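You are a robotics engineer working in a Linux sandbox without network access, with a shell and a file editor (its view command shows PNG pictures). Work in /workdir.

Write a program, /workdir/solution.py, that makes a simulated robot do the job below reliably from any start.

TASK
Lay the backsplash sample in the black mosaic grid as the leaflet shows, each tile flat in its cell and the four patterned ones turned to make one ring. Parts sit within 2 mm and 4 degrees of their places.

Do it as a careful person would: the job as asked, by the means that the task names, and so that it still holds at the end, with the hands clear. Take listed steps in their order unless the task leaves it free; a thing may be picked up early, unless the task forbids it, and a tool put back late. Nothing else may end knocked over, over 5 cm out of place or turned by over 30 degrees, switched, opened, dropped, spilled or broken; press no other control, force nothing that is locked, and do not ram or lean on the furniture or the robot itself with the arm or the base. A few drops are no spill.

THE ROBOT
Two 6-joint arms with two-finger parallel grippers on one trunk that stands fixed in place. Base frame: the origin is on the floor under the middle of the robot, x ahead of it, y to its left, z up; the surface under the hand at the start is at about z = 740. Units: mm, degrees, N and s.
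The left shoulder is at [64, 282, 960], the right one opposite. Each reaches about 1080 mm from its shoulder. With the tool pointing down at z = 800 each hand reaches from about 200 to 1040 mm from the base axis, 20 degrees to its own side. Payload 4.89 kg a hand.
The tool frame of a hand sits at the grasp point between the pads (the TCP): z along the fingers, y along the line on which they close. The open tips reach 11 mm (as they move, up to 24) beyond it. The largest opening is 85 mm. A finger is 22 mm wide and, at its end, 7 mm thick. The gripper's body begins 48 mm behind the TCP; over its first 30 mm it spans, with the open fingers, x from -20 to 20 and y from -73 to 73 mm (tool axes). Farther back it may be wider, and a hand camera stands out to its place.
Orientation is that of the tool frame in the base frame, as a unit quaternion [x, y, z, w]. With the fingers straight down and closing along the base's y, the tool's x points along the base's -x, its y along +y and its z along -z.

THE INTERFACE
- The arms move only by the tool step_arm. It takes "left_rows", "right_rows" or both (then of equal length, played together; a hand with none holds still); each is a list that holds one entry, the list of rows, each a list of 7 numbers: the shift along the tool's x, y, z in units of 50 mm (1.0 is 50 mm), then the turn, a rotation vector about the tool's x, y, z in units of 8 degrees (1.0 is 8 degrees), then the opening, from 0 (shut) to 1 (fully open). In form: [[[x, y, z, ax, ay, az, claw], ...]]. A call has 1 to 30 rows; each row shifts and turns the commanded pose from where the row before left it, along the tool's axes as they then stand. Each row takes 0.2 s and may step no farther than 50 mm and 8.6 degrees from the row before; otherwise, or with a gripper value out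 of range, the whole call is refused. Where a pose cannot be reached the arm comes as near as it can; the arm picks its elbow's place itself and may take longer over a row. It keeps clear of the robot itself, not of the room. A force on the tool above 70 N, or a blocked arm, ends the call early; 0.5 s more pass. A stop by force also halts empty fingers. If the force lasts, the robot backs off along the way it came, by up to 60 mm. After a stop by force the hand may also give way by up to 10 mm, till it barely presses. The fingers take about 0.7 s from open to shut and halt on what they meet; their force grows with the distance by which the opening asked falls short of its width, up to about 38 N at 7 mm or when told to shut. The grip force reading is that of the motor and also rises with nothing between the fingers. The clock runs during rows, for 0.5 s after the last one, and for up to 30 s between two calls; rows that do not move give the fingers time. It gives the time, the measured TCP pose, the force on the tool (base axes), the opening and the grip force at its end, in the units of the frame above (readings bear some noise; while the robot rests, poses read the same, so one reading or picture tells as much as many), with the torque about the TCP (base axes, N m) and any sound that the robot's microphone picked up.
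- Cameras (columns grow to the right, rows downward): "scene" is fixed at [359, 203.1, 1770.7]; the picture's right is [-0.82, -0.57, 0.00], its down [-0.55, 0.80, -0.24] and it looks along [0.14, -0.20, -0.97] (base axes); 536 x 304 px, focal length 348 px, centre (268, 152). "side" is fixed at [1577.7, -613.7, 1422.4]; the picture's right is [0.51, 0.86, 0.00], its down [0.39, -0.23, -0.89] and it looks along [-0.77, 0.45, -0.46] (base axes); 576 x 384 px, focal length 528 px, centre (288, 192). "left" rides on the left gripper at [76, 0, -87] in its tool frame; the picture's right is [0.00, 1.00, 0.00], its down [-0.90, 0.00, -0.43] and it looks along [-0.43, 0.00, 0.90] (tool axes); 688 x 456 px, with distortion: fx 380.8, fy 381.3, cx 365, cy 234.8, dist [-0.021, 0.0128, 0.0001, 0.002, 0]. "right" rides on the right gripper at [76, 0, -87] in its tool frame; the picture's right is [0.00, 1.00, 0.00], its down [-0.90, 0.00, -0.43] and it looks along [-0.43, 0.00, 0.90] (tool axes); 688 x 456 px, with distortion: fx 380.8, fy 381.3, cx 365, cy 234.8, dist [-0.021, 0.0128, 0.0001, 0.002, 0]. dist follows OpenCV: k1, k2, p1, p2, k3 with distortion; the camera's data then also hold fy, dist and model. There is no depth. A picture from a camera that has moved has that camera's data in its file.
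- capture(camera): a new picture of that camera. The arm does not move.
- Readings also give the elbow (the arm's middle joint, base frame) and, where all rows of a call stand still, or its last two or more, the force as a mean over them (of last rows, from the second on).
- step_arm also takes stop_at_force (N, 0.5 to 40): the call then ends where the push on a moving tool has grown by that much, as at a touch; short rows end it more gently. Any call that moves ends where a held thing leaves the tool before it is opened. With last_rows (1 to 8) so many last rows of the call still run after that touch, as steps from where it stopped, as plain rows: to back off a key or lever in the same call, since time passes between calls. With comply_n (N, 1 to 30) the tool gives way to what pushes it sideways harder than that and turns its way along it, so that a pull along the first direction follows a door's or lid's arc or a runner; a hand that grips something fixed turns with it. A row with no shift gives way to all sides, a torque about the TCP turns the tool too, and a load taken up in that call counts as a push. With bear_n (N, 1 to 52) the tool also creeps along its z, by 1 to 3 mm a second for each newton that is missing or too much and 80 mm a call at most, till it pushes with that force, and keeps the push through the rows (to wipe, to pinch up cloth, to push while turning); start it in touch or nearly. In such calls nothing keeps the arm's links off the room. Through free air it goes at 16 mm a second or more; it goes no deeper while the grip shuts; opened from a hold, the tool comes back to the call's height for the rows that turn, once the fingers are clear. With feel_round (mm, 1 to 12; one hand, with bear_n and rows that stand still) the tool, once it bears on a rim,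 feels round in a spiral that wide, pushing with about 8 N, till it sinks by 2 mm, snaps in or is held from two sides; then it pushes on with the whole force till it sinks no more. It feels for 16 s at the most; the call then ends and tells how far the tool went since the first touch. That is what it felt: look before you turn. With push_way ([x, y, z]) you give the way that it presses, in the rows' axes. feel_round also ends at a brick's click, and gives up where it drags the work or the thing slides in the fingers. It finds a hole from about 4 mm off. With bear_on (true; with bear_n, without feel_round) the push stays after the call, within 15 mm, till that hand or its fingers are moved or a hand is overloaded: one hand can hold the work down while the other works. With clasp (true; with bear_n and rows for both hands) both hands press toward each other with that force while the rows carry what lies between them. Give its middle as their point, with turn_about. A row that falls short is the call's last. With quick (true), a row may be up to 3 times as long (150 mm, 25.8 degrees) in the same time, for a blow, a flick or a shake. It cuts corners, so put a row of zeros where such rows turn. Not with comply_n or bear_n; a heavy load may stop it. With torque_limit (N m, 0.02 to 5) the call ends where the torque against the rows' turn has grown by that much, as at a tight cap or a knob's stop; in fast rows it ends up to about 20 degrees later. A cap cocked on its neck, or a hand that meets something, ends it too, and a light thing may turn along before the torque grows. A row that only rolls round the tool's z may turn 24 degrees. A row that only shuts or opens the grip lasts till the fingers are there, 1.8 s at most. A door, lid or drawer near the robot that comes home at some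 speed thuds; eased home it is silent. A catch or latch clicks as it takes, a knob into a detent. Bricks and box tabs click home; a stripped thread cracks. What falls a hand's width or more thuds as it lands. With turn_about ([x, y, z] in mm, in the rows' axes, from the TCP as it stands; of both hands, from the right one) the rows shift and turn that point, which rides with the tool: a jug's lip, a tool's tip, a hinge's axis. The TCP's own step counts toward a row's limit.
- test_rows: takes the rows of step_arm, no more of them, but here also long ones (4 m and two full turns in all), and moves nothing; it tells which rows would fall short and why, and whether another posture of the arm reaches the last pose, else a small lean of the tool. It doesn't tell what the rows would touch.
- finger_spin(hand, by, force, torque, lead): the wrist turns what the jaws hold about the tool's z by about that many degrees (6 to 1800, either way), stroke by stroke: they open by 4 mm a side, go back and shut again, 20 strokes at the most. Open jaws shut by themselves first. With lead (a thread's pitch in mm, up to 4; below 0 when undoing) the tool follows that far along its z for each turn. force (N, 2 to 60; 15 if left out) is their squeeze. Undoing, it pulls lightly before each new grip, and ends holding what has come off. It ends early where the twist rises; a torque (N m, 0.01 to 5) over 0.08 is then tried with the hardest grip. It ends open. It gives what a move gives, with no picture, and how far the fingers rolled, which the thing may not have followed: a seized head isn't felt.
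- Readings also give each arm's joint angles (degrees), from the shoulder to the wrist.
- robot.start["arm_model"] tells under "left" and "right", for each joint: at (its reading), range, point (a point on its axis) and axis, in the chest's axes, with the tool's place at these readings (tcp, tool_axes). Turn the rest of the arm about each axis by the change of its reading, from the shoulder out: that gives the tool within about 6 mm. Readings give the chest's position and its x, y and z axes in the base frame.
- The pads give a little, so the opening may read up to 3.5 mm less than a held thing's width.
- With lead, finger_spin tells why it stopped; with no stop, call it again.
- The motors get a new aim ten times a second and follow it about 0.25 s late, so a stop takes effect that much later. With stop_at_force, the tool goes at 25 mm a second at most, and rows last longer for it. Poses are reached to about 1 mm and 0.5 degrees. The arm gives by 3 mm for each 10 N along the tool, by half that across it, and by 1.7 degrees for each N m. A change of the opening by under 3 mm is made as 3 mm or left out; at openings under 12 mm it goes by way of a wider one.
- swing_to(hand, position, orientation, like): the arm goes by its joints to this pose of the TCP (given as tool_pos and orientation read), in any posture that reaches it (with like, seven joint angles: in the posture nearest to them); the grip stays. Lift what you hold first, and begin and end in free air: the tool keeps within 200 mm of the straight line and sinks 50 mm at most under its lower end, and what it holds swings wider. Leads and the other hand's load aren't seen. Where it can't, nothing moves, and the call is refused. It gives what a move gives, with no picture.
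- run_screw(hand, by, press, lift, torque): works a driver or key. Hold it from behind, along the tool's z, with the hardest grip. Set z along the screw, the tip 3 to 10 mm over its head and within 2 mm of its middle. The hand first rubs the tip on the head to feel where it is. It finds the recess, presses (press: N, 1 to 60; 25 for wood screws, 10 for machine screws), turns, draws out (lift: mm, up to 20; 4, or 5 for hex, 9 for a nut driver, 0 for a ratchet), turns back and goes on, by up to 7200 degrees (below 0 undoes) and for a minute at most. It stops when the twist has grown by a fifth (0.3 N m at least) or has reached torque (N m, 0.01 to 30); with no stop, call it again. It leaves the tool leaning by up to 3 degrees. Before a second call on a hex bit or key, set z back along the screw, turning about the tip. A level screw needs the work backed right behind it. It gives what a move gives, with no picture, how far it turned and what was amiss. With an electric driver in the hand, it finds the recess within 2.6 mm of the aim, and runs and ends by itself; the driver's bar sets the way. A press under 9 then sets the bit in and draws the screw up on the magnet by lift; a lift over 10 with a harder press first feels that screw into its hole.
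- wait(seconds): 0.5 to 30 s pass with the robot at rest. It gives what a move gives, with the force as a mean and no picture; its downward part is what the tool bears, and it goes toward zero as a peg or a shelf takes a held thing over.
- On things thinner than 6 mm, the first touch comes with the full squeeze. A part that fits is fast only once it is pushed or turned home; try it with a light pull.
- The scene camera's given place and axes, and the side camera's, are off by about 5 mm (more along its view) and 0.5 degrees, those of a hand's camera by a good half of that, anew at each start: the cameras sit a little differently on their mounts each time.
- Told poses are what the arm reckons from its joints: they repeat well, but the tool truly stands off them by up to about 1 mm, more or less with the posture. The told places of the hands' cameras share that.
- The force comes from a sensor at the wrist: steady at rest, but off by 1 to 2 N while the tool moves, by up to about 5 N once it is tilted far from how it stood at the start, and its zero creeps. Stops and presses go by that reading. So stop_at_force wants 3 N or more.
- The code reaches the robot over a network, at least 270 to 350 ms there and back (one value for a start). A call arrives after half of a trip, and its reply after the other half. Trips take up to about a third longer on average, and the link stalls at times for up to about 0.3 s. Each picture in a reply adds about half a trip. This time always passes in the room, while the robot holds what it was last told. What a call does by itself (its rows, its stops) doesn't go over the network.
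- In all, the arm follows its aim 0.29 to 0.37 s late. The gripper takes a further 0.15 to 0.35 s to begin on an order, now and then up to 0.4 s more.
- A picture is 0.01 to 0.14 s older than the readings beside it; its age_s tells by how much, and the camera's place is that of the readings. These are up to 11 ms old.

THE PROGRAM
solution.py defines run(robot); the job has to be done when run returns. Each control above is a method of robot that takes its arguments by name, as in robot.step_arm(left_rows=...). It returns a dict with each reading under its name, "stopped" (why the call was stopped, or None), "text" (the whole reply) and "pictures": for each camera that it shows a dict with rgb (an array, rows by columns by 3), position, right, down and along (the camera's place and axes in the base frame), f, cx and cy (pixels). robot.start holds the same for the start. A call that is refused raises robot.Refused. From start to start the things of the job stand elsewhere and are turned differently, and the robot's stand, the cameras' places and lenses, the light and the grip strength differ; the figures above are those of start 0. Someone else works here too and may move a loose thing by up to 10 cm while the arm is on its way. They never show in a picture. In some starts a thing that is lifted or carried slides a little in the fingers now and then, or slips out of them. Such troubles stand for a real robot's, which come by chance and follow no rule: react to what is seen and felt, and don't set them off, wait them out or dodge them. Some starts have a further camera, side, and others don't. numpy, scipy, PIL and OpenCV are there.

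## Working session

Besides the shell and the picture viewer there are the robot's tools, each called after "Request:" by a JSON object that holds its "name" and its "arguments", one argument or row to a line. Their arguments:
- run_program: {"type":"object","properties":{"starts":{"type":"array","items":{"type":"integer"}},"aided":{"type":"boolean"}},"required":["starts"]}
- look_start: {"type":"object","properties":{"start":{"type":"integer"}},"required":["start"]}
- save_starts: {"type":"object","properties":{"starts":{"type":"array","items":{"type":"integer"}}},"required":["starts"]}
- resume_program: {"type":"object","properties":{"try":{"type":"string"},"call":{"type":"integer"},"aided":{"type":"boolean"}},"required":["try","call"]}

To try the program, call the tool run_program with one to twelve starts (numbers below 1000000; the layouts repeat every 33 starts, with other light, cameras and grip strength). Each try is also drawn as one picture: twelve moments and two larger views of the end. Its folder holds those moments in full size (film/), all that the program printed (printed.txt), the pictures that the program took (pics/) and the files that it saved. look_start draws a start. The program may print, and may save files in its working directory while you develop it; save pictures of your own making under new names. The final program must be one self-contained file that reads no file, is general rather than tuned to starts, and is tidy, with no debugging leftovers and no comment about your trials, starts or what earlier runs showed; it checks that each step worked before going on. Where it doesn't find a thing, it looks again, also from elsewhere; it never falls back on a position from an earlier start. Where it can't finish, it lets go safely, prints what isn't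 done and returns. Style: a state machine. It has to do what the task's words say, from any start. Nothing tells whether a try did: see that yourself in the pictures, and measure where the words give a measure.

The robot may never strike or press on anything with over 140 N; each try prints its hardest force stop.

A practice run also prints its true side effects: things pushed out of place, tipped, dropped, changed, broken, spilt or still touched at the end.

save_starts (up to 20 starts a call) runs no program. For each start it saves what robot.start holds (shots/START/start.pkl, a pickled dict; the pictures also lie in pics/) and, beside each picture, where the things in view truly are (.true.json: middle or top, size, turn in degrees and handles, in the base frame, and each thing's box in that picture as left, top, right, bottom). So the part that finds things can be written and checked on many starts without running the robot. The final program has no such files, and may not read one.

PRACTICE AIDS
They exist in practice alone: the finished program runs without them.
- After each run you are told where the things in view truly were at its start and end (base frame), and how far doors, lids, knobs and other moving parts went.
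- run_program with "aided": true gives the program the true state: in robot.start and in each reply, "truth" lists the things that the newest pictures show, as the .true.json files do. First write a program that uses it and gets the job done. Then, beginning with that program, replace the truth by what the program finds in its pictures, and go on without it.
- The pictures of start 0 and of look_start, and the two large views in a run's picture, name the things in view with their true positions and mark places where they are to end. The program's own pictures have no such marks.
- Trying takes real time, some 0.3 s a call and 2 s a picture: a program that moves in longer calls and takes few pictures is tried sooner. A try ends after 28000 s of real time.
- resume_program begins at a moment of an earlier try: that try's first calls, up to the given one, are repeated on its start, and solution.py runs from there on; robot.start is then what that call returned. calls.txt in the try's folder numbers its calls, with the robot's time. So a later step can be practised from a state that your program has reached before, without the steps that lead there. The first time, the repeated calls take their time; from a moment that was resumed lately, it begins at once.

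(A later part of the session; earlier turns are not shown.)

```bash
cd /workdir/dev; cat parts/45_world.py parts/50_arm.py
```

```text
SEATED = 2.2    # a tile that looks nearer to its seat than this has dropped in between the ribs


@dataclass(eq=False)
class Tile:
    """A tile that is not yet in its cell; a stray one lies on the grid or on another tile."""
    kind: Kind
    pose: np.ndarray
    doubt: float
    stray: bool = False

    def top(self, xy):
        """The height of its upper face over these places."""
        normal = frame_of(self.pose)[:3, 2]
        return self.pose[2] + (self.kind.size[2] / 2 - (xy - self.pose[:2]) @ normal[:2]) / normal[2]


def gripped(tool, pose, quarter):
    """A tile's frame in the tool's, once the fingers have shut on it and squared it up."""
    square_on = frame_of([0, 0, 0, 0, 0, quarter * 90 * DEG])
    held = np.linalg.inv(tool) @ frame_of(pose) @ square_on
    pitch = np.arctan2(-held[2, 0], -held[0, 0])
    return frame_of([held[0, 3], 0, held[2, 3], 0, np.pi - pitch, 0]) @ np.linalg.inv(square_on)


@dataclass
class Load:
    """A tile in a hand."""
    tile: Tile
    quarter: int
    held: np.ndarray    # its frame in the tool's
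    troubles: int = 0

    def solid(self, view):
        return box(view.tool @ self.held, np.add(self.tile.kind.size, 2))

    def measure(self, view):
        """Finds how the tile sits between the fingers; tells whether the picture shows it there."""
        square_on = frame_of([0, 0, 0, 0, 0, self.quarter * 90 * DEG])
        guess, sigma = view.tool @ self.held @ square_on, [5, 1, 1, 0.4 * DEG, 3 * DEG, 0.6 * DEG]

        def fits(*ranges):
            for slide, sink, pitch in itertools.product(*ranges):
                yield fit_tile([view], self.tile.kind, guess @ frame_of([slide, 0, sink, 0, pitch * DEG, 0]), sigma, 2.5)

        fit = best_fit(fits((0, 4, -4, 9, -9), [0], [0]), 0.97)
        if fit.share < 0.8:
            slid = best_fit(fits((0, 6, -6, 13, -13), (0, -2.5, -5), (0, 10, -10, 22, -22)))
            fit = slid if slid.share > fit.share + 0.15 else fit
        if fit.share < (0.45 if self.tile.kind is LINER else 0.6):
            return False
        self.held = np.linalg.inv(view.tool) @ fit.frame @ np.linalg.inv(square_on)
        return True


class World:
    """What is known of the grid, the tiles and their surroundings."""

    def __init__(self, grid):
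        self.room, self.grid = None, grid
        self.tiles, self.filled = [], set()
        self.vouched = set()    # filled cells that have stood a close look from two sides
        self.felt = set()       # filled cells on whose tile a fingertip has been put
        self.proud = set()      # cells whose tile stood proud under the fingertip
        self.hints = []         # kinds and places of what may be missing tiles
        self.attempts = []      # what has been tried at which place
        self.examined = []      # the hints that have been followed since a tile was last lost

    def cell(self, number):
        """The frame of a tile that sits in this cell."""
        return frame_of(self.grid) @ frame_of(seat_in_grid(number))

    def empty(self, kind=None):
        return [n for n, cell in enumerate(PLAN) if n not in self.filled and kind in (None, cell[0])]

    def loose(self, kind):
        return [tile for tile in self.tiles if tile.kind is kind]

    def missing(self):
        return [kind for kind in KINDS if len(self.loose(kind)) < len(self.empty(kind))]

    def note(self, key, place):
        self.attempts.append((key, place[:2].copy()))

    def tried(self, key, place):
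        return any(key == old and np.linalg.norm(place[:2] - xy) < 6 for old, xy in self.attempts)

    def known(self):
        """Kind and pose of every tile, loose or laid."""
        return [(t.kind, t.pose) for t in self.tiles] + [(PLAN[n][0], pose_of(self.cell(n))) for n in self.filled]

    def things(self, *but):
        """Pose and size of the grid and of the loose tiles."""
        return [(self.grid, GRID_SIZE)] + [(t.pose, t.kind.size) for t in self.tiles if t not in but]

    def solids(self, *but):
        """The tiles, loose or laid, as solids that hide things; laid ones lean enough to leave their own edges free."""
        return ([box(frame_of(t.pose), t.kind.size) for t in self.tiles if t not in but]
                + [box(self.cell(n), np.subtract(PLAN[n][0].size, PLAN[n][0].rounding * 0.7))
                   for n in self.filled if n not in but])

    def floor(self, xy, *but):
        """The height of whatever lies under these places."""
        height = np.maximum(self.room.top[self.room.index(xy)], TABLE_Z)
        local = turned(xy - self.grid[:2], -self.grid[5])
        over = gap_to(xy, self.grid, GRID_SIZE)
        if over.min() < 0:
            relief = np.where(rib_distance(local) < RIB_FOOT, GRID_RIDGE, np.where(over > -13, GRID_PLATE, GRID_FLOOR))
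            height = np.where(over < 0, GRID_Z + relief, height)
            for n in self.filled:
                size = PLAN[n][0].size
                height[gap_to(local, seat_in_grid(n), size) < 0] = GRID_Z + GRID_FLOOR + size[2]
        for tile in self.tiles:
            if tile not in but:
                height = np.maximum(height, tile.top(xy) * (gap_to(xy, tile.pose, tile.kind.size) < 0))
        return height

    # -- the grid and what sits in it

    def set_grid(self, pose):
        """Takes a new pose of the grid, which looks the same from either end."""
        self.grid = np.array([pose[0], pose[1], GRID_Z, 0, 0, self.grid[5] + wrap(pose[5] - self.grid[5], np.pi)])

    def see_grid(self, view, loose=1.0, fixed=False):
        """Measures the grid in a picture, about where it was, and makes the two agree: by moving the grid or,
        if that is taken as fixed, the picture. Gives the fit; None if the grid doesn't show there."""
        fit = fit_grid([view], self.grid, 3 + loose, self.solids(), loose, self.filled)
        if fit.support < 60 or fit.share < 0.5 or fit.spread[:2].max() > 0.4 * loose:
            return None
        if not fixed:
            self.set_grid(fit.pose)
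        view.frame = frame_of(self.grid) @ np.linalg.inv(fit.frame) @ view.frame
        return fit

    def seek_grid(self, view, loose=1.0):
        """The same for a grid that may have been moved."""
        before = self.grid
        fit = self.see_grid(view, loose)
        if fit is None:
            self.set_grid(find_grid(view, before[:2] - 330, before[:2] + 330)[1])
            fit = self.see_grid(view, max(loose, 5))
        if fit is None:
            self.grid = before
        return fit

    def sits(self, view, cell):
        """Whether the right tile sits in a cell, the right way round; None if the picture doesn't show the cell."""
        kind, seat = PLAN[cell][0], self.cell(cell)
        if view.sees(apply(seat, np.insert(outline((0, 0), 0, kind.size), 2, kind.size[2] / 2, 1))).mean() < 0.9:
            return None
        starts = sorted(itertools.product((0, 3.5, -3.5, 7, -7), repeat=2), key=np.linalg.norm)
        fit = best_fit(fit_tile([view], kind, seat @ frame_of([x, y, 0, 0, 0, 0]), [2, 2, 0.5, 0.005, 0.005, 2 * DEG],
                                2.0, self.solids(cell), partial(colour_ends, kind)) for x, y in starts)
        face = np.insert(patch(*[(-0.35 * side, 0.35 * side) for side in kind.size[:2]]), 2, kind.size[2] / 2, 1)
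        shaded_bench = 0.8 * view.bench
        shades = shades_of(view.sample(view.rgb, view.project(apply(seat, face))[None])[0], shaded_bench)
        if kind is PATTERNED:
            dot = np.linalg.norm(face[:, :2] + np.array(kind.size[:2]) / 2, axis=1) < DOT_RADIUS - 1
            right_face = shades["yellow"][dot].mean() > 0.3
        else:
            right_face = kind is WHITE or shades[kind.colour].mean() > 0.3
        return bool(right_face and fit.share > 0.55 and misfit(kind, fit.frame, seat) < SEATED)

    # -- the loose tiles

    def search_spots(self, near=None):
        """Places from which to look the bench over, those near a given one first."""
        room, spots = self.room, [self.grid[:2]]
        likely = (ndimage.distance_transform_edt(room.usable == 0) * room.PITCH < 110) & (room.inland > 10)
        left = room.xy[::4, ::4][likely[::4, ::4]]
        left = left[gap_to(left, self.grid, GRID_SIZE) > 0]
        while len(left):
            apart = np.linalg.norm(left[:, None] - left, axis=-1)
            best = (apart < 170).sum(1).argmax()
            spots.append(left[best])
            left = left[apart[best] >= 170]
        if near is None:
            return spots[1:] + spots[:1]
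        return [near[:2], *sorted(spots, key=lambda spot: np.linalg.norm(spot - near[:2]))]

    def chart(self, view, z, reach):
        """A chart of just the part of the bench that a picture shows."""
        rough = Chart(view, z, AREA_LOW, AREA_HIGH, 20.0, reach=reach)
        xy = rough.xy[rough.seen]
        return Chart(view, z, xy.min(0) - 20, xy.max(0) + 20, 2.5, reach=reach) if len(xy) else None

    def in_open(self, view, xy):
        """The share of these places on the bench that nothing tall hides."""
        return 1 - self.room.hidden(view.eye, np.insert(xy, 2, TABLE_Z + 10, 1)).mean()

    def sightings(self, view, chart, shades):
        """The tiles that lie flat on the bench and wholly in the picture."""
        seen = []
        for score, kind, pose in spot_tiles(chart, shades):
            size = np.array(kind.size[:2])
            edge, rim = outline(pose, pose[5], size + 2), outline(pose, pose[5], size + 22)
            rim = rim[(chart.at(chart.seen, rim) > 0.5) & (gap_to(rim, self.grid, GRID_SIZE) > 0)]
            on_bench = chart.at(shades["bench"], rim).mean() if len(rim) >= 15 else 0
            needed = max(np.interp(self.in_open(view, edge), [0.3, 0.85, 1], [0.85, 0.6, 0.35]), 0.7 * (score < 0.68))
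            if on_bench < needed or chart.at(chart.seen, edge).mean() < 0.93 or gap_to(edge, self.grid, GRID_SIZE).min() < -8:
                continue
            distance = np.linalg.norm(view.eye - pose[:3])
            others = [solid for solid in self.solids() if np.linalg.norm(solid[0][:2, 3] - pose[:2]) > 20]
            fit = fit_tile([view], kind, frame_of(pose), [4, 4, 0.01, 1e-4, 1e-4, 4 * DEG], 4, others, colour_change)
            if fit.share > (0.4 if score > 0.85 and distance < 300 else 0.5):
                seen.append(Tile(kind, lying(kind, fit.pose, fit.pose[5]), distance / 200))
            elif score > 0.85 and distance > 300:
                seen.append(Tile(kind, pose, 2 + distance / 200))
        return seen

    def notice(self, view, reach=520.0):
        """Brings the loose tiles up to date with a picture; gives those that it showed."""
        chart = self.chart(view, TABLE_Z + 10, reach)
        if chart is None:
            return []
        shades, shown = chart.shades(view.bench), []
        for new in self.sightings(view, chart, shades):
            core = outline(new.pose, new.pose[5], np.array(new.kind.size[:2]) * 0.7)
            there = [t for t in self.tiles if t not in shown and gap_to(core, t.pose, t.kind.size).min() < 0]
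            if any(t.stray for t in there):
                continue
            old = next((t for t in there if t.kind is new.kind), None)
            self.tiles = [t for t in self.tiles if t not in there or t is old]
            if old is None:
                self.tiles.append(new)
            else:
                turn = wrap(new.pose[5] - old.pose[5], 2 * np.pi / old.kind.turns)
                new.pose[5] = old.pose[5] + turn
                off = np.linalg.norm(new.pose[:2] - old.pose[:2]) + 25 * abs(turn)
                if new.doubt < 1.3 * old.doubt or off > 2 * new.doubt + 2:
                    old.pose, old.doubt = new.pose, new.doubt
            shown.append(old or new)
        for tile in [t for t in self.tiles if t not in shown]:
            face = tile.pose[:2] + turned(patch(*[(-0.4 * s, 0.4 * s) for s in tile.kind.size[:2]], 4), tile.pose[5])
            if chart.at(shades["bench"], face).mean() > 0.6 and self.in_open(view, face) > 0.9:
                self.tiles.remove(tile)
        return shown

    def unexplained(self, charts, views):
        """The colours in some charts, played down where known tiles account for them."""
        each = [chart.shades(view.bench) for chart, view in zip(charts, views)]
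        seen = np.maximum(sum(chart.seen for chart in charts), 1).astype(np.float32)
        shades = {name: sum(one[name] for one in each) / seen for name in each[0]}
        for kind, pose in self.known():
            for name in ("white", "blue", "yellow") if kind is PATTERNED else (kind.colour,):
                shades[name][gap_to(charts[0].xy, pose, kind.size) < 1] *= 0.35
        return shades

    def gather_hints(self, view):
        """Notes where a picture shows something like a missing tile, however it lies."""
        chart = self.missing() and self.chart(view, GRID_Z + 14, 750)
        for _, kind, pose in spot_tiles(chart, self.unexplained([chart], [view]), self.missing(), 0.4) if chart else ():
            near_bench = self.room.inland[self.room.index(outline(pose, pose[5], kind.size))] > 0
            if near_bench.mean() > 0.5 and self.in_open(view, pose[None, :2]) and all(
                    other is not kind or np.linalg.norm(place[:2] - pose[:2]) > 12
                    for other, place in self.examined + self.known()):
                self.hints.append((kind, pose[:2]))

    def find_stray(self, views, kind, near):
        """A tile that lies near a place at any height and tilt, from two pictures; None if they show none."""
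        guesses = []
        for z in TABLE_Z + kind.size[2] + np.arange(0, 28, 5.4):
            charts = [Chart(view, z, near - 115, near + 115, 2.5) for view in views]
            guesses += [(score, pose + [0, 0, z - TABLE_Z - kind.size[2], 0, 0, 0])
                        for score, _, pose in spot_tiles(charts[0], self.unexplained(charts, views), [kind], 0.35)
                        if np.linalg.norm(pose[:2] - near) < 50]
        tilts = np.array([(0, 0), (1, 0), (-1, 0), (0, 1), (0, -1)]) * 10 * DEG
        fit = best_fit(fit_tile(views, kind, frame_of(pose + [0, 0, 0, *tilt, 0]), [4, 4, 4, 0.15, 0.15, 0.1], 4,
                                [solid for solid in self.solids() if solid[0][2, 3] > pose[2] - 4])
                       for _, pose in sorted(guesses, key=lambda guess: -guess[0])[:3] for tilt in tilts)
        if fit is None or fit.share < 0.45:
            return None
        known = any(other is kind and np.linalg.norm(pose[:3] - fit.pose[:3]) < 7 for other, pose in self.known())
        at_hand = self.room.usable[self.room.index(fit.pose)] or gap_to(fit.pose[:2], self.grid, GRID_SIZE) < 50
        return Tile(kind, fit.pose, 1.5, True) if at_hand and not known else None

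    def account_for(self, kind, near, views):
        """Settles, from two pictures of a place, whether a tile lies loose there, sits in a cell or lies astray."""
        for view in views:
            self.notice(view)
        cells = [n for n in self.empty(kind) if np.linalg.norm(self.cell(n)[:2, 3] - near) < 40 and n not in self.proud]
        seated = {n for n in cells if all(self.sits(view, n) for view in views)}
        self.filled |= seated
        stray = (kind in self.missing() or (cells and not seated)) and self.find_stray(views, kind, near)
        if stray:
            own = {n for n in cells if misfit(kind, frame_of(stray.pose), self.cell(n)) < SEATED}
            self.tiles += [] if own else [stray]
            self.filled |= own
        self.vouched |= self.filled & set(cells)
        self.proud = set()

    def see_stray(self, view, tile):
        """Measures a stray tile anew; tells whether the picture shows it."""
        fit = fit_tile([view], tile.kind, frame_of(tile.pose), [2, 2, 0.3, 0.01, 0.01, 2 * DEG], 2.5)
        tile.pose = fit.pose + [0, 0, 0, 0, 0, np.round((tile.pose[5] - fit.pose[5]) / (2 * np.pi)) * 2 * np.pi]
        return fit.share > 0.4


# ------------------------------------------------------------------ the arms
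#
# An aim is [x, y, z, lean x, lean y, yaw] of a TCP. The lean says which way and
# how far the fingers point off the vertical; the camera looks along the yaw.

DOWN = Rotation.from_euler("y", np.pi)
OPEN = 85.0
ROW_SHIFT, ROW_TURN, MOST_ROWS = 50.0, 8 * DEG, 30


class Trouble(Exception):
    """A step did not work out."""


def axes_of(aims):
    aims = np.asarray(aims, float)
    zero = np.zeros_like(aims[..., 0])
    lean = Rotation.from_rotvec(np.stack([aims[..., 4], -aims[..., 3], zero], -1))
    return (lean * Rotation.from_rotvec(np.stack([zero, zero, aims[..., 5]], -1)) * DOWN).as_matrix()


def tool_frame(aim):
    frame = np.eye(4)
    frame[:3, :3], frame[:3, 3] = axes_of(aim), aim[:3]
    return frame


def aim_of(frame):
    point = frame[:3, 2]
    lean = unit(point[:2]) * np.arctan2(np.hypot(*point[:2]), -point[2])
    upright = Rotation.from_rotvec([-lean[1], lean[0], 0]).as_matrix() @ frame[:3, :3]
    return np.r_[frame[:3, 3], lean, np.arctan2(-upright[1, 0], -upright[0, 0])]


def moved(aim, x=0.0, y=0.0, z=0.0):
    return np.asarray(aim, float) + [x, y, z, 0, 0, 0]


def at_height(aim, z):
    return moved(aim, z=z - aim[2])


def between(aims, shift, turn):
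    """The way through the aims, in steps no longer than these."""
    way = [aims[0]]
    for a, b in zip(aims, aims[1:]):
        count = max(np.linalg.norm(b[:3] - a[:3]) / shift,
                    (abs(b[5] - a[5]) + np.linalg.norm(b[3:5] - a[3:5])) / turn)
        way += list(np.linspace(a, b, int(np.ceil(count - 1e-6)) + 1)[1:])
    return np.array(way)


def hand_spheres(width):
    """Centres (tool frame) and radii of balls that hold the gripper and its camera."""
    half, tip = width / 2, tip_length(width)
    balls = [(0, 0, z, 42) for z in (-85, -115, -145, -175, -205, -240, -265)]
    balls += [(50, 0, -115, 24), (86, 0, -104, 33)]
    for s in (1, -1):
        balls += [(0, s * (half + 5), tip - 24, 16), (0, s * (half + 10), tip - 45, 20),
                  (0, s * min(half + 22, 54), -52, 22), (0, s * 42, -72, 24)]
    return np.array(balls, float)


class Arm:
    def __init__(self, robot, side, readings):
        self.robot, self.side, self.readings = robot, side, readings
        model = robot.start["arm_model"][side]
        point, axis = np.array(model["point"]), np.array(model["axis"])

        def apart(p, joint):
            return np.linalg.norm(np.cross(p - point[joint], axis[joint]))

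        self.base = point[0] + robot.start["chest position"]
        self.upper, self.fore = apart(point[3], 1), apart(point[4], 3)
        self.wrist, self.hand = apart(point[5], 6), apart(np.array(model["tcp"]), 5)
        across = np.cross(UP, np.cross(axis[1], UP))
        self.offsets = [(point[k] - point[0]) @ across for k in (1, 3, 5)]
        self.roll_range = model["range"][6][1] * DEG
        self.lens = np.linalg.inv(self.tool) @ camera_frame(robot.start["pictures"][side])
        self.mount, self.calibrated, self.bench = np.zeros(6), False, None
        self.outward = np.sign(self.base[1])
        self.rest = np.array([330, 520 * self.outward, 1240, 0, 0, 0])
        self.opening, self.parked = OPEN, False
        self.early = 0.9    # how far above its reckoned height a touch is felt

    @property
    def tool(self):
        frame = np.eye(4)
        frame[:3, :3] = Rotation.from_quat(self.readings[self.side + "_orientation"]).as_matrix()
        frame[:3, 3] = self.readings[self.side + "_tool_pos"]
        return frame

    @property
    def aim(self):
        return self.unwound(aim_of(self.tool))

    @property
    def width(self):
        return self.readings[self.side + "_gripper_width"]

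    @property
    def force(self):
        return np.array(self.readings[self.side + "_ft_force"], float)

    def bearing(self, wrists):
        """The heading of the plane in which the arm stands to put its wrist there."""
        way = wrists - self.base
        reach = np.maximum(np.hypot(way[..., 0], way[..., 1]), abs(self.offsets[2]) + 1)
        return np.arctan2(way[..., 1], way[..., 0]) - np.arcsin(self.offsets[2] / reach)

    def unwound(self, aims):
        """The same aims, with the yaws that the last joint can take."""
        aims = np.array(aims, float)
        ahead = self.bearing(aims[..., :3] - self.hand * axes_of(aims)[..., 2])
        aims[..., 5] = ahead + wrap(aims[..., 5] - ahead)
        return aims

    def posture(self, aims, width):
        """For each aim: mm of reach to spare (below 0 if none), and balls that hold the arm."""
        axes = axes_of(aims)
        wrist = aims[:, :3] - self.hand * axes[:, :, 2]
        bearing = self.bearing(wrist)
        ahead = np.c_[heading(bearing), np.zeros(len(aims))]
        across = np.cross(UP, ahead)
        link = unit(np.cross(axes[:, :, 2], across))
        knuckle = wrist - self.wrist * link
        u, v = ((knuckle - self.base) * ahead).sum(1), knuckle[:, 2] - self.base[2]
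        span = np.hypot(u, v)
        spare = np.minimum(self.upper + self.fore - span, span - 190)
        roll = np.arctan2((np.cross(-axes[:, :, 0], link) * axes[:, :, 2]).sum(1),
                          -(axes[:, :, 0] * link).sum(1))
        roll += np.round((aims[:, 5] - bearing - roll) / (2 * np.pi)) * 2 * np.pi
        spare[np.abs(roll) > self.roll_range - 4 * DEG] = -100
        spare[np.abs((axes[:, :, 2] * across).sum(1)) > np.cos(25 * DEG)] = -100
        bend = np.clip((self.upper ** 2 + span ** 2 - self.fore ** 2) / (2 * self.upper * span), -1, 1)
        rise = np.arctan2(v, u) + np.arccos(bend)
        elbow = self.base + self.upper * (np.cos(rise)[:, None] * ahead + np.sin(rise)[:, None] * UP)
        end = knuckle - self.offsets[2] * across
        upper, fore = self.offsets[0] * across, self.offsets[1] * across
        capsules = [(self.base + upper, elbow + upper, 62, 9), (elbow + upper, elbow + fore, 68, 3),
                    (elbow + fore, end + fore, 48, 11), (end + fore - 0.15 * upper, knuckle, 50, 5),
                    (knuckle - 25 * link, wrist, 50, 4)]
        hand = hand_spheres(width)
        centres = [a + k * (b - a) for a, b, _, count in capsules for k in np.linspace(0, 1, count)]
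        centres = np.concatenate([np.stack(centres, 1),
                                  aims[:, None, :3] + np.einsum("nij,kj->nki", axes, hand[:, :3])], 1)
        radii = np.r_[[r for _, _, r, count in capsules for _ in range(count)], hand[:, 3]]
        return spare, centres, radii

    def rows(self, aims, step, turn=ROW_TURN):
        way = between([self.aim, *aims], step, turn)
        axes, rows = axes_of(way), []
        for k in range(1, len(way)):
            shift = (way[k, :3] - way[k - 1, :3]) @ axes[k - 1] / ROW_SHIFT
            turn = Rotation.from_matrix(axes[k - 1].T @ axes[k]).as_rotvec() / ROW_TURN
            rows.append([*map(float, shift), *map(float, turn), self.opening / OPEN])
        return rows

    def still(self, count):
        return [[0.0] * 6 + [self.opening / OPEN]] * count

    def play(self, rows, **options):
        """Plays rows; tells why they were stopped, if they were."""
        for k in range(0, len(rows), MOST_ROWS):
            reply = self.robot.step_arm(**{self.side + "_rows": [rows[k:k + MOST_ROWS]]}, **options)
            self.readings.update(reply)
            if reply["stopped"]:
                return reply["stopped"]
        return None

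    def can_follow(self, aims):
        rows = self.rows(aims, 120.0, 25 * DEG)[:MOST_ROWS] or self.still(1)
        reply = self.robot.test_rows(**{self.side + "_rows": [rows]})
        return not reply.get(self.side + " hand would fall short")

    def move(self, *aims, step=45.0, **options):
        return self.play(self.rows(aims, step) + self.still(1), **options)

    def miss(self, aim):
        """How far the hand is from an aim, with turns counted at the end of a long tile."""
        off = self.unwound(aim) - self.aim
        return np.linalg.norm(off[:2]) + 40 * abs(off[5])

    def settle(self, aim, tolerance):
        """Goes to an aim nearby. The arm ignores tiny steps, so it comes at it anew if it ends beside it."""
        stopped = self.move(aim, step=20.0)
        for _ in range(4):
            if stopped or self.miss(aim) < tolerance:
                break
            stopped = self.move(aim + [3, 3, 3, 0, 0, 2 * DEG], aim, step=20.0)
        if stopped or self.miss(aim) > 2 * tolerance + 1:
            raise Trouble(f"the {self.side} hand did not come to its place")

    def feel_down(self, z):
        """Sinks to a height, or till something is in the way; tells how far above it the hand stays."""
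        self.move(at_height(self.aim, z), step=4.0, stop_at_force=4.0)
        return self.aim[2] - z

    def rise(self, by):
        return self.move(moved(self.aim, z=by), step=20.0)

    def grip(self, opening):
        self.opening = float(np.clip(opening, 0, OPEN))
        return self.play(self.still(3))

    def look(self):
        picture = self.robot.capture(camera=self.side)["pictures"][self.side]
        tool = camera_frame(picture) @ np.linalg.inv(self.lens)
        return View(picture, self.mount, tool, self.width, self.bench)


def move_both(arms, aims):
    rows = [arm.rows([aim], 45.0) for arm, aim in zip(arms, aims)]
    count = max(map(len, rows)) + 1
    rows = [own + arm.still(count - len(own)) for arm, own in zip(arms, rows)]
    for k in range(0, count, MOST_ROWS):
        reply = arms[0].robot.step_arm(**{arm.side + "_rows": [own[k:k + MOST_ROWS]] for arm, own in zip(arms, rows)})
        arms[0].readings.update(reply)
```

```bash
cd /workdir/dev; cat parts/60_plan.py
```

```text
# ------------------------------------------------------------------ planning

FINGER_HALF, FINGER_THICK = 11.0, 7.5
GRIP_DEPTH, LEAST_DEPTH = 7.0, 4.8
HOVER = 58.0            # of the TCP over a grasp, for a look at the tile
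PRESS_HOVER = 30.0      # of the shut fingers over a tile, before and after a slide
CARRY_Z = TABLE_Z + 72  # of the TCP with a load
SHOVE_GAP = 8.0         # between the fingers and the grid before a push
LOW_TOP = TABLE_Z + 36  # tiles and grid stay below this
MARGINS = (6.0, -2.0, -10.0)    # round the arm's ample balls; the later ones where there is no other way
AJAR = 72.0             # the opening of an empty hand on its way


@dataclass
class Grasp:
    arm: Arm
    tile: Tile
    key: tuple          # side, quarter turns against the tile, shift along the fingers' width
    aim: np.ndarray
    opening: float
    cost: float

    @property
    def held(self):
        """The tile in the tool's frame."""
        return np.linalg.inv(tool_frame(self.aim)) @ frame_of(self.tile.pose)


@dataclass
class Carry:
    """Take a tile to a cell or, if that is None, to a place on the bench."""
    grasp: Grasp
    cell: int
    target: np.ndarray  # the tile's frame there


@dataclass
class Drag:
    """Slide a tile, or with None the grid, under the shut fingers."""
    arm: Arm
    tile: Tile
    key: tuple
    aim: np.ndarray     # where the fingers bear on it
    shift: np.ndarray


@dataclass
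class Shove:
    """Push the grid by one of its sides, with both open fingers."""
    arm: Arm
    key: tuple
    aim: np.ndarray     # where the fingers stand beside it
    shift: np.ndarray


def shifted(pose, xy):
    return pose + np.r_[xy, 0, 0, 0, 0]


def touching(aims):
    """The aims at which the lowest part of the shut fingers, not the TCP, is at these aims' places."""
    aims = np.array(aims, float)
    tips = np.array([(x, y, tip_length(0)) for x in (-11, 11) for y in (-7, 7)])
    corners = np.einsum("...ij,kj->...ki", axes_of(aims), tips)
    weights = np.exp(-corners[..., 2:])
    aims[..., :3] -= (weights * corners).sum(-2) / weights.sum(-2)
    return aims


class Planner:
    def __init__(self, world, arms):
        self.world, self.arms = world, arms
        self.margin = MARGINS[0]

    def without(self, tiles, plan, *arguments):
        """What a plan gives with some tiles out of the way."""
        known, self.world.tiles = self.world.tiles, [t for t in self.world.tiles if t not in tiles]
        result = plan(*arguments)
        self.world.tiles = known
        return result

    # -- what the arms can do

    def leeway(self, arm, aims, width, load=None):
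        """For each aim the reach to spare and the arm's room; `load` is a kind and its held frame."""
        aims = np.asarray(aims, float)
        spare, centres, radii = arm.posture(aims, width)
        room = (self.world.room.room_round(centres) - radii).min(1)
        room = np.minimum(room, (centres[:, :, 2] - radii - LOW_TOP)[:, radii > 23].min(1) + 6)
        if load:
            kind, held = load
            half = kind.size[1] / 2
            spots = apply(held, np.outer([-1, 0, 1], [kind.size[0] / 2 - half, 0, 0]))
            spots = aims[:, None, :3] + np.einsum("nij,kj->nki", axes_of(aims), spots)
            room = np.minimum(room, self.world.room.room_round(spots).min(1) - 1.3 * half)
        return spare - 4 - max(self.margin, 0), room - self.margin

    def ease(self, arm, aims, width, rise, load=None):
        """How well the arm can come down on each aim; below 0 if it can't."""
        aims = arm.unwound(aims)
        column = np.concatenate([moved(aims, z=k * rise) for k in (0, 0.5, 1)])
        return np.minimum(*self.leeway(arm, column, width, load)).reshape(3, -1).min(0)

    def route(self, arm, goal, width, load=None):
        """Aims that lead the arm clear of everything to a goal, as short and low as may be."""
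        start, goal = arm.aim, arm.unwound(goal)
        spare, room = self.leeway(arm, [start, goal], width, load)
        least_spare, least_room = min(spare.min(), 0) - 3, min(room.min() - 1, 12)

        def length(way):
            steps = np.diff([start, *way], axis=0)
            return np.linalg.norm(steps[:, :3] * [1, 1, 3 if load else 1], axis=1).sum()

        ways = [[goal], [np.r_[start[:3], goal[3:]], goal], [np.r_[goal[:3], start[3:]], goal]]
        middle, low = (start + goal) / 2, max(start[2], goal[2])
        for z in {low, low + 50, low + 120, max(low, 1080), max(low, 1180)}:
            ways += [[at_height(start, z), goal], [at_height(goal, z), goal],
                     [at_height(start, z), at_height(goal, z), goal]]
            for x, y in itertools.product((-240, -120, -50, 0, 50, 120, 240), repeat=2):
                via = at_height(moved(middle, x, y), z)
                first, last = np.r_[via[:3], start[3:]], np.r_[via[:3], goal[3:]]
                ways += [[via, goal], [first, last, goal], [at_height(start, z), first, last, goal],
                         [first, last, at_height(goal, z), goal]]
        for way in sorted(ways, key=lambda way: round(length(way)) + 5 * len(way)):
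            aims = between([start, *way], 15, 6 * DEG)
            spare, room = self.leeway(arm, aims, width, load)
            ends = np.minimum(np.arange(len(aims)), np.arange(len(aims))[::-1])
            if spare.min() >= least_spare and (room >= np.minimum(least_room + ends, max(least_room, 8))).all():
                yield way

    def viewpoints(self, arm, point, distances, other_eye=None):
        """Aims from which the hand's camera has a point in the middle of its picture, the best first;
        if another picture's eye is given, only those that show the point from a different side."""
        point = np.asarray(point, float)
        bearing = arm.bearing(point)
        options = np.array(list(itertools.product(distances, range(-150, 151, 30), (0, 15, 30, 45, -15))), float)
        aims = np.array([np.r_[point, lean * DEG * heading(bearing), bearing + turn * DEG] for _, turn, lean in options])
        axes, distance = axes_of(aims), options[:, 0]
        sight = axes @ [-np.sin(15 * DEG), 0, np.cos(15 * DEG)]
        eyes = point - distance[:, None] * sight
        aims[:, :3] = eyes - axes @ arm.lens[:3, 3]
        aims = arm.unwound(aims)
        spare, room = self.leeway(arm, aims, OPEN)
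        good = (spare > 15) & (room > 15) & (aims[:, 2] > LOW_TOP + 40) & (aims[:, 0] > 280)
        if other_eye is not None:
            good &= sight @ unit(point - other_eye) < np.cos(22 * DEG)
        cost = (distance * (1 + 1.5 * (1 + sight[:, 2])) + 15 * np.abs(aims[:, 5] - arm.aim[5])
                + 60 * np.hypot(*aims[:, 3:5].T))
        return [aims[k] for k in np.argsort(cost) if good[k] and not self.world.room.hidden(eyes[k], point[None])[0]]

    # -- taking a tile

    def bite(self, tile, quarter, along):
        """Where the fingers find room beside a tile: aim, opening and cost; None if they don't."""
        yaw, width = tile.pose[5] + quarter * 90 * DEG, tile.kind.size[1]
        middle = tile.pose[:2] + along * heading(yaw)
        top = tile.top(middle + np.outer([-1, 1], width / 2 * heading(yaw + 90 * DEG))).min()
        best = None
        for play in (6.0, 4.5, 3.2, 2.3):
            one = patch((-FINGER_HALF - 2, FINGER_HALF + 2), (width / 2, width / 2 + FINGER_THICK + play + min(play, 3)))
            under = self.world.floor(middle + turned(np.vstack([one, -one]), yaw), tile).max()
            tips = max(top - GRIP_DEPTH, under + 0.3)
            cost = 3 * (6 - play) + 0.5 * abs(along) + 12 * (tips - top + GRIP_DEPTH)
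            if top - tips >= LEAST_DEPTH and (best is None or cost < best[2]):
                best = np.r_[middle, tips + tip_length(width), 0, 0, yaw], width + 2 * play, cost
            if tips == top - GRIP_DEPTH:
                break
        return best

    def grasps(self, tile, arms=None, margin=0.0):
        """The ways to take a tile, the best first."""
        arms = [arm for arm in arms or self.arms if np.linalg.norm(tile.pose[:2] - arm.base[:2]) < 950 - margin]
        square = tile.kind.size[0] == tile.kind.size[1]
        found = []
        for quarter, along in itertools.product((0, 1) if square else (0,), (0, 7, -7) if square else (0, 12, -12, 22, -22)):
            bite = self.bite(tile, quarter, along) if arms else None
            for arm in arms if bite else ():
                aim, opening, cost = bite
                aims = arm.unwound([aim, aim + [0, 0, 0, 0, 0, np.pi]])
                ease = np.minimum(self.ease(arm, aims, opening, HOVER), self.ease(arm, moved(aims, z=HOVER), AJAR, 0))
                for half in (0, 1):
                    key = (arm.side, quarter + 2 * half, along * (1 - 2 * half))
                    if ease[half] >= margin:
                        found.append(Grasp(arm, tile, key, aims[half], opening, cost + max(0, 30 - ease[half])))
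        return sorted(found, key=lambda grasp: grasp.cost)

    def untried_grasps(self, tile):
        return [grasp for grasp in self.grasps(tile) if not self.world.tried(grasp.key, tile.pose)]

    def regrasp(self, grasp):
        """The same grasp on a tile that has been measured anew."""
        return next((new for new in self.grasps(grasp.tile, [grasp.arm], -4) if new.key == grasp.key), None)

    # -- laying it

    def best_seat(self, arm, kind, held, cell, yaw, margin=0.0):
        """The cost and the tile's frame of the best way to hold it in a cell, for a hand that comes with this yaw."""
        frames = [self.world.cell(cell) @ frame_of([0, 0, 0, 0, 0, 2 * np.pi * k / kind.turns])
                  for k in range(kind.turns)]
        aims = arm.unwound([aim_of(frame @ np.linalg.inv(held)) for frame in frames])
        options = []
        for frame, aim, ease in zip(frames, aims, self.ease(arm, aims, kind.size[1] + 10, HOVER - 10, (kind, held))):
            fingers = frame[:2, 3] + np.outer([-1, 1], (kind.size[1] / 2 + 6) * heading(aim[5] + 90 * DEG))
            crowded = self.world.floor(fingers).max() > GRID_Z + GRID_RIDGE + 1
            if ease >= margin:
                options.append((max(0, 30 - ease) + 3 * abs(aim[5] - yaw) + 8 * crowded, frame))
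        return min(options, key=lambda option: option[0], default=None)

    def lowest(self, aim, width):
        """The least height of the TCP at which the fingertips stay clear of what lies below."""
        one = patch((-FINGER_HALF, FINGER_HALF), (width / 2 + 0.5, width / 2 + FINGER_THICK))
        under = self.world.floor(aim[:2] + turned(np.vstack([one, -one]), aim[5])).max()
        return under + tip_length(width) + FINGER_HALF * np.hypot(*aim[3:5])

    def best_carry(self, grasps, cell):
        """The cost and the plan of the best way to bring a tile to a cell with one of these grasps."""
        best = (np.inf, None)
        for grasp in grasps:
            if grasp.cost < best[0]:
                seat = self.best_seat(grasp.arm, grasp.tile.kind, grasp.held, cell, grasp.aim[5])
                cost = grasp.cost + seat[0] if seat else np.inf
                if cost < best[0]:
                    best = (cost, Carry(grasp, cell, seat[1]))
        return best

    def reach(self, arm, cell, shifts=((0, 0),)):
        """How easily an arm could lay a tile in a cell after each of these shifts of the grid."""
        kind, seat = PLAN[cell][0], pose_of(self.world.cell(cell))
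        z = seat[2] + kind.size[2] / 2 - GRIP_DEPTH + tip_length(kind.size[1])
        yaws = seat[5] + np.arange(0, 360, 90 if kind.size[0] == kind.size[1] else 180) * DEG
        aims = [[*(seat[:2] + shift), z, 0, 0, yaw] for shift in shifts for yaw in yaws]
        return self.ease(arm, aims, kind.size[1] + 10, HOVER - 10).reshape(len(shifts), -1).max(1)

    def servers(self, cells):
        """The arms that can lay a tile in one of these cells."""
        return [arm for arm in self.arms if any(self.reach(arm, cell)[0] >= 0 for cell in cells)]

    def tap(self, cell):
        """An arm and an aim that put the shut fingers on a laid tile, near its middle; None if there are none."""
        kind, seat = PLAN[cell][0], pose_of(self.world.cell(cell))
        along, turn = np.array(list(itertools.product((0, 0.2, -0.2), np.arange(4) * 90 * DEG))).T
        aims = np.tile(moved(seat, z=kind.size[2] / 2), (len(turn), 1))
        aims[:, :2] += np.outer(along * kind.size[0], heading(seat[5]))
        aims[:, 5] += turn
        options = [(10 * arm.parked + 30 * abs(off) + abs(aim[5] - arm.aim[5]), (arm, aim)) for arm in self.arms
                   for off, aim in zip(along, arm.unwound(touching(aims)))
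                   if self.ease(arm, [aim], 0, PRESS_HOVER)[0] >= -6]
        return min(options, key=lambda option: option[0], default=(0, None))[1]

    # -- making a tile available

    def gaps(self, points, things):
        return np.min([gap_to(points, pose, size) for pose, size in things], 0)

    def is_free(self, kind, pose):
        return self.gaps(outline(pose, pose[5], kind.size), self.world.things()).min() > 8

    def places(self, tile, near, avoid=(), gap=20.0):
        """Free poses for a tile on the bench, the nearest first."""
        room, things = self.world.room, self.world.things(tile) + list(avoid)
        xy = room.xy[::2, ::2][room.usable[::2, ::2] > tile.kind.size[1] / 2 + 2]
        xy = xy[self.gaps(xy, things) > tile.kind.size[1] / 2 + gap]
        yaws = self.world.grid[5] + np.arange(0, 360, 30) * DEG
        for spot in xy[np.argsort(np.linalg.norm(xy - near[:2], axis=1))]:
            edges = spot + turned(outline((0, 0), 0, tile.kind.size, 12), yaws[:, None])
            free = (self.gaps(edges, things).min(1) > gap) & (room.usable[room.index(edges)].min(1) > 0)
            for yaw in sorted(yaws[free], key=lambda yaw: abs(wrap(yaw - near[5]))):
                yield lying(tile.kind, spot, yaw)

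    def grasps_at(self, tile, pose, arms, margin):
        """The grasps that there would be on a tile if it lay at this pose."""
        grasps = self.without([tile], self.grasps, Tile(tile.kind, pose, 0.0), arms, margin)
        return [grasp for grasp in grasps if grasp.cost < 26 and abs(grasp.key[2]) < 10]

    def resting_place(self, arm, tile, held, takers, avoid=()):
        """A tile's frame on the bench, where this arm can put it and one of the takers can take it."""
        for gap in (20.0, 14.0):
            for pose in self.places(tile, tile.pose, avoid, gap):
                if all(min(np.linalg.norm(pose[:2] - a.base[:2]) for a in group) < 905 for group in ([arm], takers)):
                    aim = aim_of(frame_of(pose) @ np.linalg.inv(held))
                    if (self.ease(arm, [aim], AJAR, HOVER, (tile.kind, held))[0] >= 5
                            and self.grasps_at(tile, pose, takers, 10)):
                        return frame_of(pose)
        return None

    def presses(self, tile):
        """The ways to put a fingertip on a tile, the best first: arm, key (side, spot and lean) and aim."""
        xs, ys = ((0.0, off, -off) for off in np.maximum(np.array(tile.kind.size[:2]) / 2 - 9, 7))
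        options = np.array(list(itertools.product(xs, ys, (0, 15, 26, 34, 42, 50), range(-60, 61, 15),
                                                  (0, 45, -45, 90, -90, 160, -160))))
        spots, (lean, swing, turn) = options[:, :2], options[:, 2:].T
        xy, found = tile.pose[:2] + turned(spots, tile.pose[5]), []
        for arm in self.arms:
            way = np.arctan2(*(tile.pose[:2] - arm.base[:2])[::-1]) + swing * DEG
            aims = np.c_[xy, tile.top(xy), (lean * DEG)[:, None] * heading(way), way + turn * DEG]
            aims = arm.unwound(touching(aims))
            ease = self.ease(arm, aims, 0, PRESS_HOVER)
            cost = (lean + 20 * (np.abs(spots) > 7).sum(1) + np.abs(swing) / 4 + np.abs(turn) / 20
                    + 2 * np.maximum(0, 20 - ease))
            found += [(cost[k], arm, (arm.side, *options[k, :3]), aims[k]) for k in np.flatnonzero(ease >= 0)]
        return [(arm, key, aim) for _, arm, key, aim in sorted(found, key=lambda press: press[0])
                if not self.world.tried(key, tile.pose)]

    def drag(self, tile, shift, presses):
        """A slide by the best press that allows it. A liner that goes sideways tends to roll unless it is
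        pressed on its rear edge."""
        if tile.kind is LINER:
            crosswise = unit(shift) @ heading(tile.pose[5] + 90 * DEG)
            rear = [press for press in presses if press[1][2] * crosswise < -1.5]
            presses = rear[:40] + [press for press in presses if press[1][2] == 0]
        return next((Drag(arm, tile, key, aim, shift) for arm, key, aim in presses[:80]
                     if self.ease(arm, np.linspace(aim, moved(aim, *shift), 6), 0, PRESS_HOVER).min() >= 0), None)

    def lanes(self, tile, takers, avoid):
        """Straight slides that end where a tile can be taken: the shift and the tiles in the way."""
        room, edge = self.world.room, outline(tile.pose, tile.pose[5], tile.kind.size, 8)
        steps, found = np.arange(0, 270, 10.0), []
        others = [t for t in self.world.tiles if t is not tile]
        for way in heading(np.arange(0, 360, 10) * DEG):
            swept = edge + steps[:, None, None] * way
            gaps = np.array([gap_to(swept, pose, size).min(1) for pose, size in self.world.things(tile)])
            tight = gaps < np.minimum(gaps[:, :1] - 1, 6)
            standing = room.top[room.index(swept)]
            hemmed = ((standing > 0) & (standing < LOW_TOP + 15)).sum(1)
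            inland = room.usable[room.index(swept.mean(1))]
            for k in range(2, len(steps)):
                if tight[0, k] or hemmed[k] > hemmed[0] or inland[k] < min(inland[0], 20):
                    break
                blockers = [t for t, close, gap in zip(others, tight[1:], gaps[1:]) if close[:k + 1].any()]
                pose = shifted(tile.pose, steps[k] * way)
                if len(blockers) > 2 or (avoid and self.gaps(swept[k], avoid).min() < 8):
                    continue
                if self.without(blockers, self.grasps_at, tile, pose, takers, 12):
                    found.append((steps[k] * way, blockers))
                    break
        return sorted(found, key=lambda lane: 200 * len(lane[1]) + np.linalg.norm(lane[0]))

    def set_aside(self, tile, grasps, takers, avoid=()):
        """A carry to a free place on the bench."""
        for arm in self.arms:
            for grasp in [grasp for grasp in grasps if grasp.arm is arm][:2]:
                target = self.resting_place(arm, tile, grasp.held, takers, avoid)
                if target is not None:
                    return Carry(grasp, None, target)
        return None

    def free_up(self, tile, takers, avoid=(), depth=2):
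        """A move that helps to bring a tile out of the zones, to where one of the takers can take it."""
        grasps = self.untried_grasps(tile)
        carry = self.set_aside(tile, grasps, takers, avoid)
        if carry:
            return carry
        presses = self.presses(tile)
        for shift, blockers in self.lanes(tile, takers if grasps else self.arms, avoid)[:8] if presses else ():
            drag = self.drag(tile, shift, presses)
            if drag and not blockers:
                return drag
            if drag and depth:
                lane = [(shifted(tile.pose, share * shift), tile.kind.size) for share in np.linspace(0, 1, 9)]
                move = self.free_up(blockers[0], self.arms, [*avoid, *lane], depth - 1)
                if move:
                    return move
        return None

    def nudges(self, tile):
        """Short slides of a stray tile: into a cell that it nearly sits in, or to where the fingers find room."""
        world, kind = self.world, tile.kind
        for seat in (pose_of(world.cell(cell)) for cell in world.empty(kind)):
            off, turn = seat[:2] - tile.pose[:2], wrap(seat[5] - tile.pose[5], 2 * np.pi / kind.turns)
            if np.linalg.norm(off) < 20 and abs(turn) < 15 * DEG:
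                yield off + 6 * unit(off)
        face = tile.pose[:2] + turned(patch(*[(-side / 2, side / 2) for side in kind.size[:2]]), tile.pose[5])
        support = world.floor(face, tile).max()
        for distance, way in itertools.product((14, 24, 36), heading(np.arange(0, 360, 30) * DEG)):
            under = np.array([world.floor(face + share * distance * way, tile).max() for share in (0.3, 0.6, 1)])
            pose = shifted(tile.pose, distance * way) * [1, 1, 0, 0, 0, 1]
            pose[2] = under[-1] + kind.size[2] / 2
            inside = gap_to(pose[:2], world.grid, GRID_SIZE) < -20 or under[-1] == TABLE_Z
            if under.max() <= support and inside and self.grasps_at(tile, pose, self.arms, 5):
                yield distance * way

    def mend(self, tile, in_turn):
        """A move that helps to bring a stray tile into a cell or, if it isn't its turn, back on the bench."""
        grasps = self.untried_grasps(tile)
        carries = [self.best_carry(grasps, cell) for cell in self.world.empty(tile.kind) if in_turn]
        carry = min(carries, key=lambda option: option[0], default=(0, None))[1]
        carry = carry or self.set_aside(tile, grasps, self.arms)
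        if carry:
            return carry
        presses = self.presses(tile)
        return next(filter(None, (self.drag(tile, shift, presses) for shift in self.nudges(tile))), None)

    # -- moving the grid

    def grid_ways(self):
        return heading(self.world.grid[5] + np.arange(4) * 90 * DEG)

    def free_run(self, way):
        """How far the grid can slide that way and still stand wholly on the bench, clear of what stands there."""
        grid, room, steps = self.world.grid, self.world.room, np.arange(0, 251, 5.0)
        foot, rim = (outline(grid, grid[5], GRID_SIZE[:2] + more) + steps[:, None, None] * way for more in (-8, 10))
        amiss = (~room.firm[room.index(foot)]).sum(1) + (room.top[room.index(rim)] > 0).sum(1)
        return steps[np.argmax(np.r_[amiss > amiss[0], True]) - 1]

    def hook(self, shift):
        """A pull on the grid by a rib of an empty cell, with a finger's broad back if the cell has room for it."""
        way, options = unit(shift), []
        for cell in self.world.empty():
            kind, frame = PLAN[cell][0], self.world.cell(cell)
            half, across = np.abs([way, turned(way, 90 * DEG)] @ frame[:2, :2]) @ kind.size[:2] / 2
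            lead, turns = (FINGER_THICK, (90, -90)) if across > FINGER_HALF + 1 else (FINGER_HALF, (0, 180))
            xy = frame[:2, 3] + way * max(half - lead - 3, 0)
            ahead, aside = turned(xy - self.world.grid[:2], -np.arctan2(way[1], way[0]))
            for arm, turn in itertools.product(self.arms, turns):
                yaw, key = np.arctan2(way[1], way[0]) + turn * DEG, (arm.side, "hook", cell, turn)
                aim = arm.unwound(touching([*xy, GRID_Z + GRID_FLOOR, 0, 0, yaw]))
                ease = self.ease(arm, np.linspace(aim, moved(aim, *shift), 4), 0, HOVER).min()
                if ease >= 0 and not self.world.tried(key, self.world.grid):
                    cost = (3 * abs(aside) - ahead + 200 * (kind is LINER) + max(0, 40 - ease)
                            + 3 * abs(aim[5] - arm.aim[5]))
                    options.append((cost, Drag(arm, None, key, aim, shift + 4 * way)))
        return min(options, key=lambda option: option[0], default=(0, None))[1]

    def shove(self, shift):
        """A push on the middle of a side of the grid."""
        grid, way, options = self.world.grid, unit(shift), []
        half = np.abs(turned(way, -grid[5])) @ GRID_SIZE[:2] / 2
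        xy = grid[:2] - (half + FINGER_HALF + SHOVE_GAP) * way
        for arm, turn in itertools.product(self.arms, (0, 180)):
            yaw, key = np.arctan2(way[1], way[0]) + turn * DEG, (arm.side, "shove", *np.round(way), turn)
            aim = arm.unwound([*xy, TABLE_Z + 4.5 + tip_length(OPEN), 0, 0, yaw])
            ease = self.ease(arm, np.linspace(aim, moved(aim, *shift), 4), OPEN, HOVER).min()
            if ease >= -6 and not self.world.tried(key, grid):
                options.append((5 * arm.parked + turn / 60 - min(ease, 30), Shove(arm, key, aim, shift + SHOVE_GAP * way)))
        return min(options, key=lambda option: option[0], default=(0, None))[1]

    def lane(self, move):
        """The zones that a move of the grid needs, and the tiles that lie in them."""
        zones = [(shifted(self.world.grid, share * move.shift), GRID_SIZE) for share in (0.5, 1.05)]
        zones += [(move.aim, (2 * FINGER_HALF, OPEN + 30))] if isinstance(move, Shove) else []
        return zones, [tile for tile in self.world.tiles
                       if self.gaps(outline(tile.pose, tile.pose[5], tile.kind.size), zones).min() < 6]

    def better_places(self):
        """Shifts of the grid that bring more of the empty cells within reach, with the earlier cells counting more."""
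        shifts = [np.zeros(2)] + [distance * way for way in self.grid_ways()
                                  for distance in np.arange(10, self.free_run(way) + 1, 5)]
        reach = np.transpose([np.max([self.reach(arm, cell, shifts) for arm in self.arms], 0)
                              for cell in self.world.empty()])
        better = [k for k in range(1, len(shifts)) if tuple(reach[k] >= 3) > tuple(reach[0] >= 0)]
        better.sort(key=lambda k: (tuple(reach[k] < 3), tuple(reach[k] < 8), np.linalg.norm(shifts[k])))
        return [shifts[k] for k in better]

    def bring_grid(self, urgent):
        """A move toward a better place for the grid. A pull needs an empty cell, a push can wait till it is urgent."""
        for shift in self.better_places()[:12]:
            move = self.shove(shift) or self.hook(shift)
            if isinstance(move, Shove) and not urgent:
                return None
            if move:
                zones, blockers = self.lane(move)
                move = self.free_up(blockers[0], self.arms, zones) if blockers else move
            if move:
                return move
        return None

    def way_back(self, shift):
        """A push that takes the grid back by a part of this shift; the one away from the robot comes last."""
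        for self.margin, way in itertools.product(MARGINS, sorted(self.grid_ways(), key=lambda way: way[0])):
            distance = min(shift @ way, self.free_run(way))
            move = self.shove(distance * way) if distance > 12 else None
            if move:
                return move
        return None

    # -- the next move

    def next_move(self, kind):
        """What to do next toward laying the tiles of this kind; None if there is no way."""
        for self.margin in MARGINS:
            mends = (self.mend(tile, tile.kind is kind) for tile in list(self.world.tiles) if tile.stray)
            move = next(filter(None, mends), None) or self.move_for(kind)
            if move:
                return move
        return None

    def move_for(self, kind):
        world = self.world
        cells = [cell for cell in world.empty(kind) if self.servers([cell])]
        if not all(self.servers([cell]) for cell in world.empty()):
            move = self.bring_grid(urgent=not cells)
            if move:
                return move
        tiles = [tile for tile in world.loose(kind) if not tile.stray]
        if not tiles or not cells:
            return None
        options = [[self.best_carry(grasps, cell) for cell in cells] for grasps in map(self.untried_grasps, tiles)]
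        pairs = zip(*linear_sum_assignment([[min(cost, 1e4) for cost, _ in row] for row in options]))
        direct = [options[t][c] for t, c in pairs if options[t][c][1]]
        if direct:
            return min(direct, key=lambda option: option[0] + 100 * option[1].grasp.arm.parked)[1]
        moves = (self.free_up(tile, self.servers(cells)) for tile in sorted(tiles, key=lambda tile: tile.pose[0]))
        return next(filter(None, moves), None)
```

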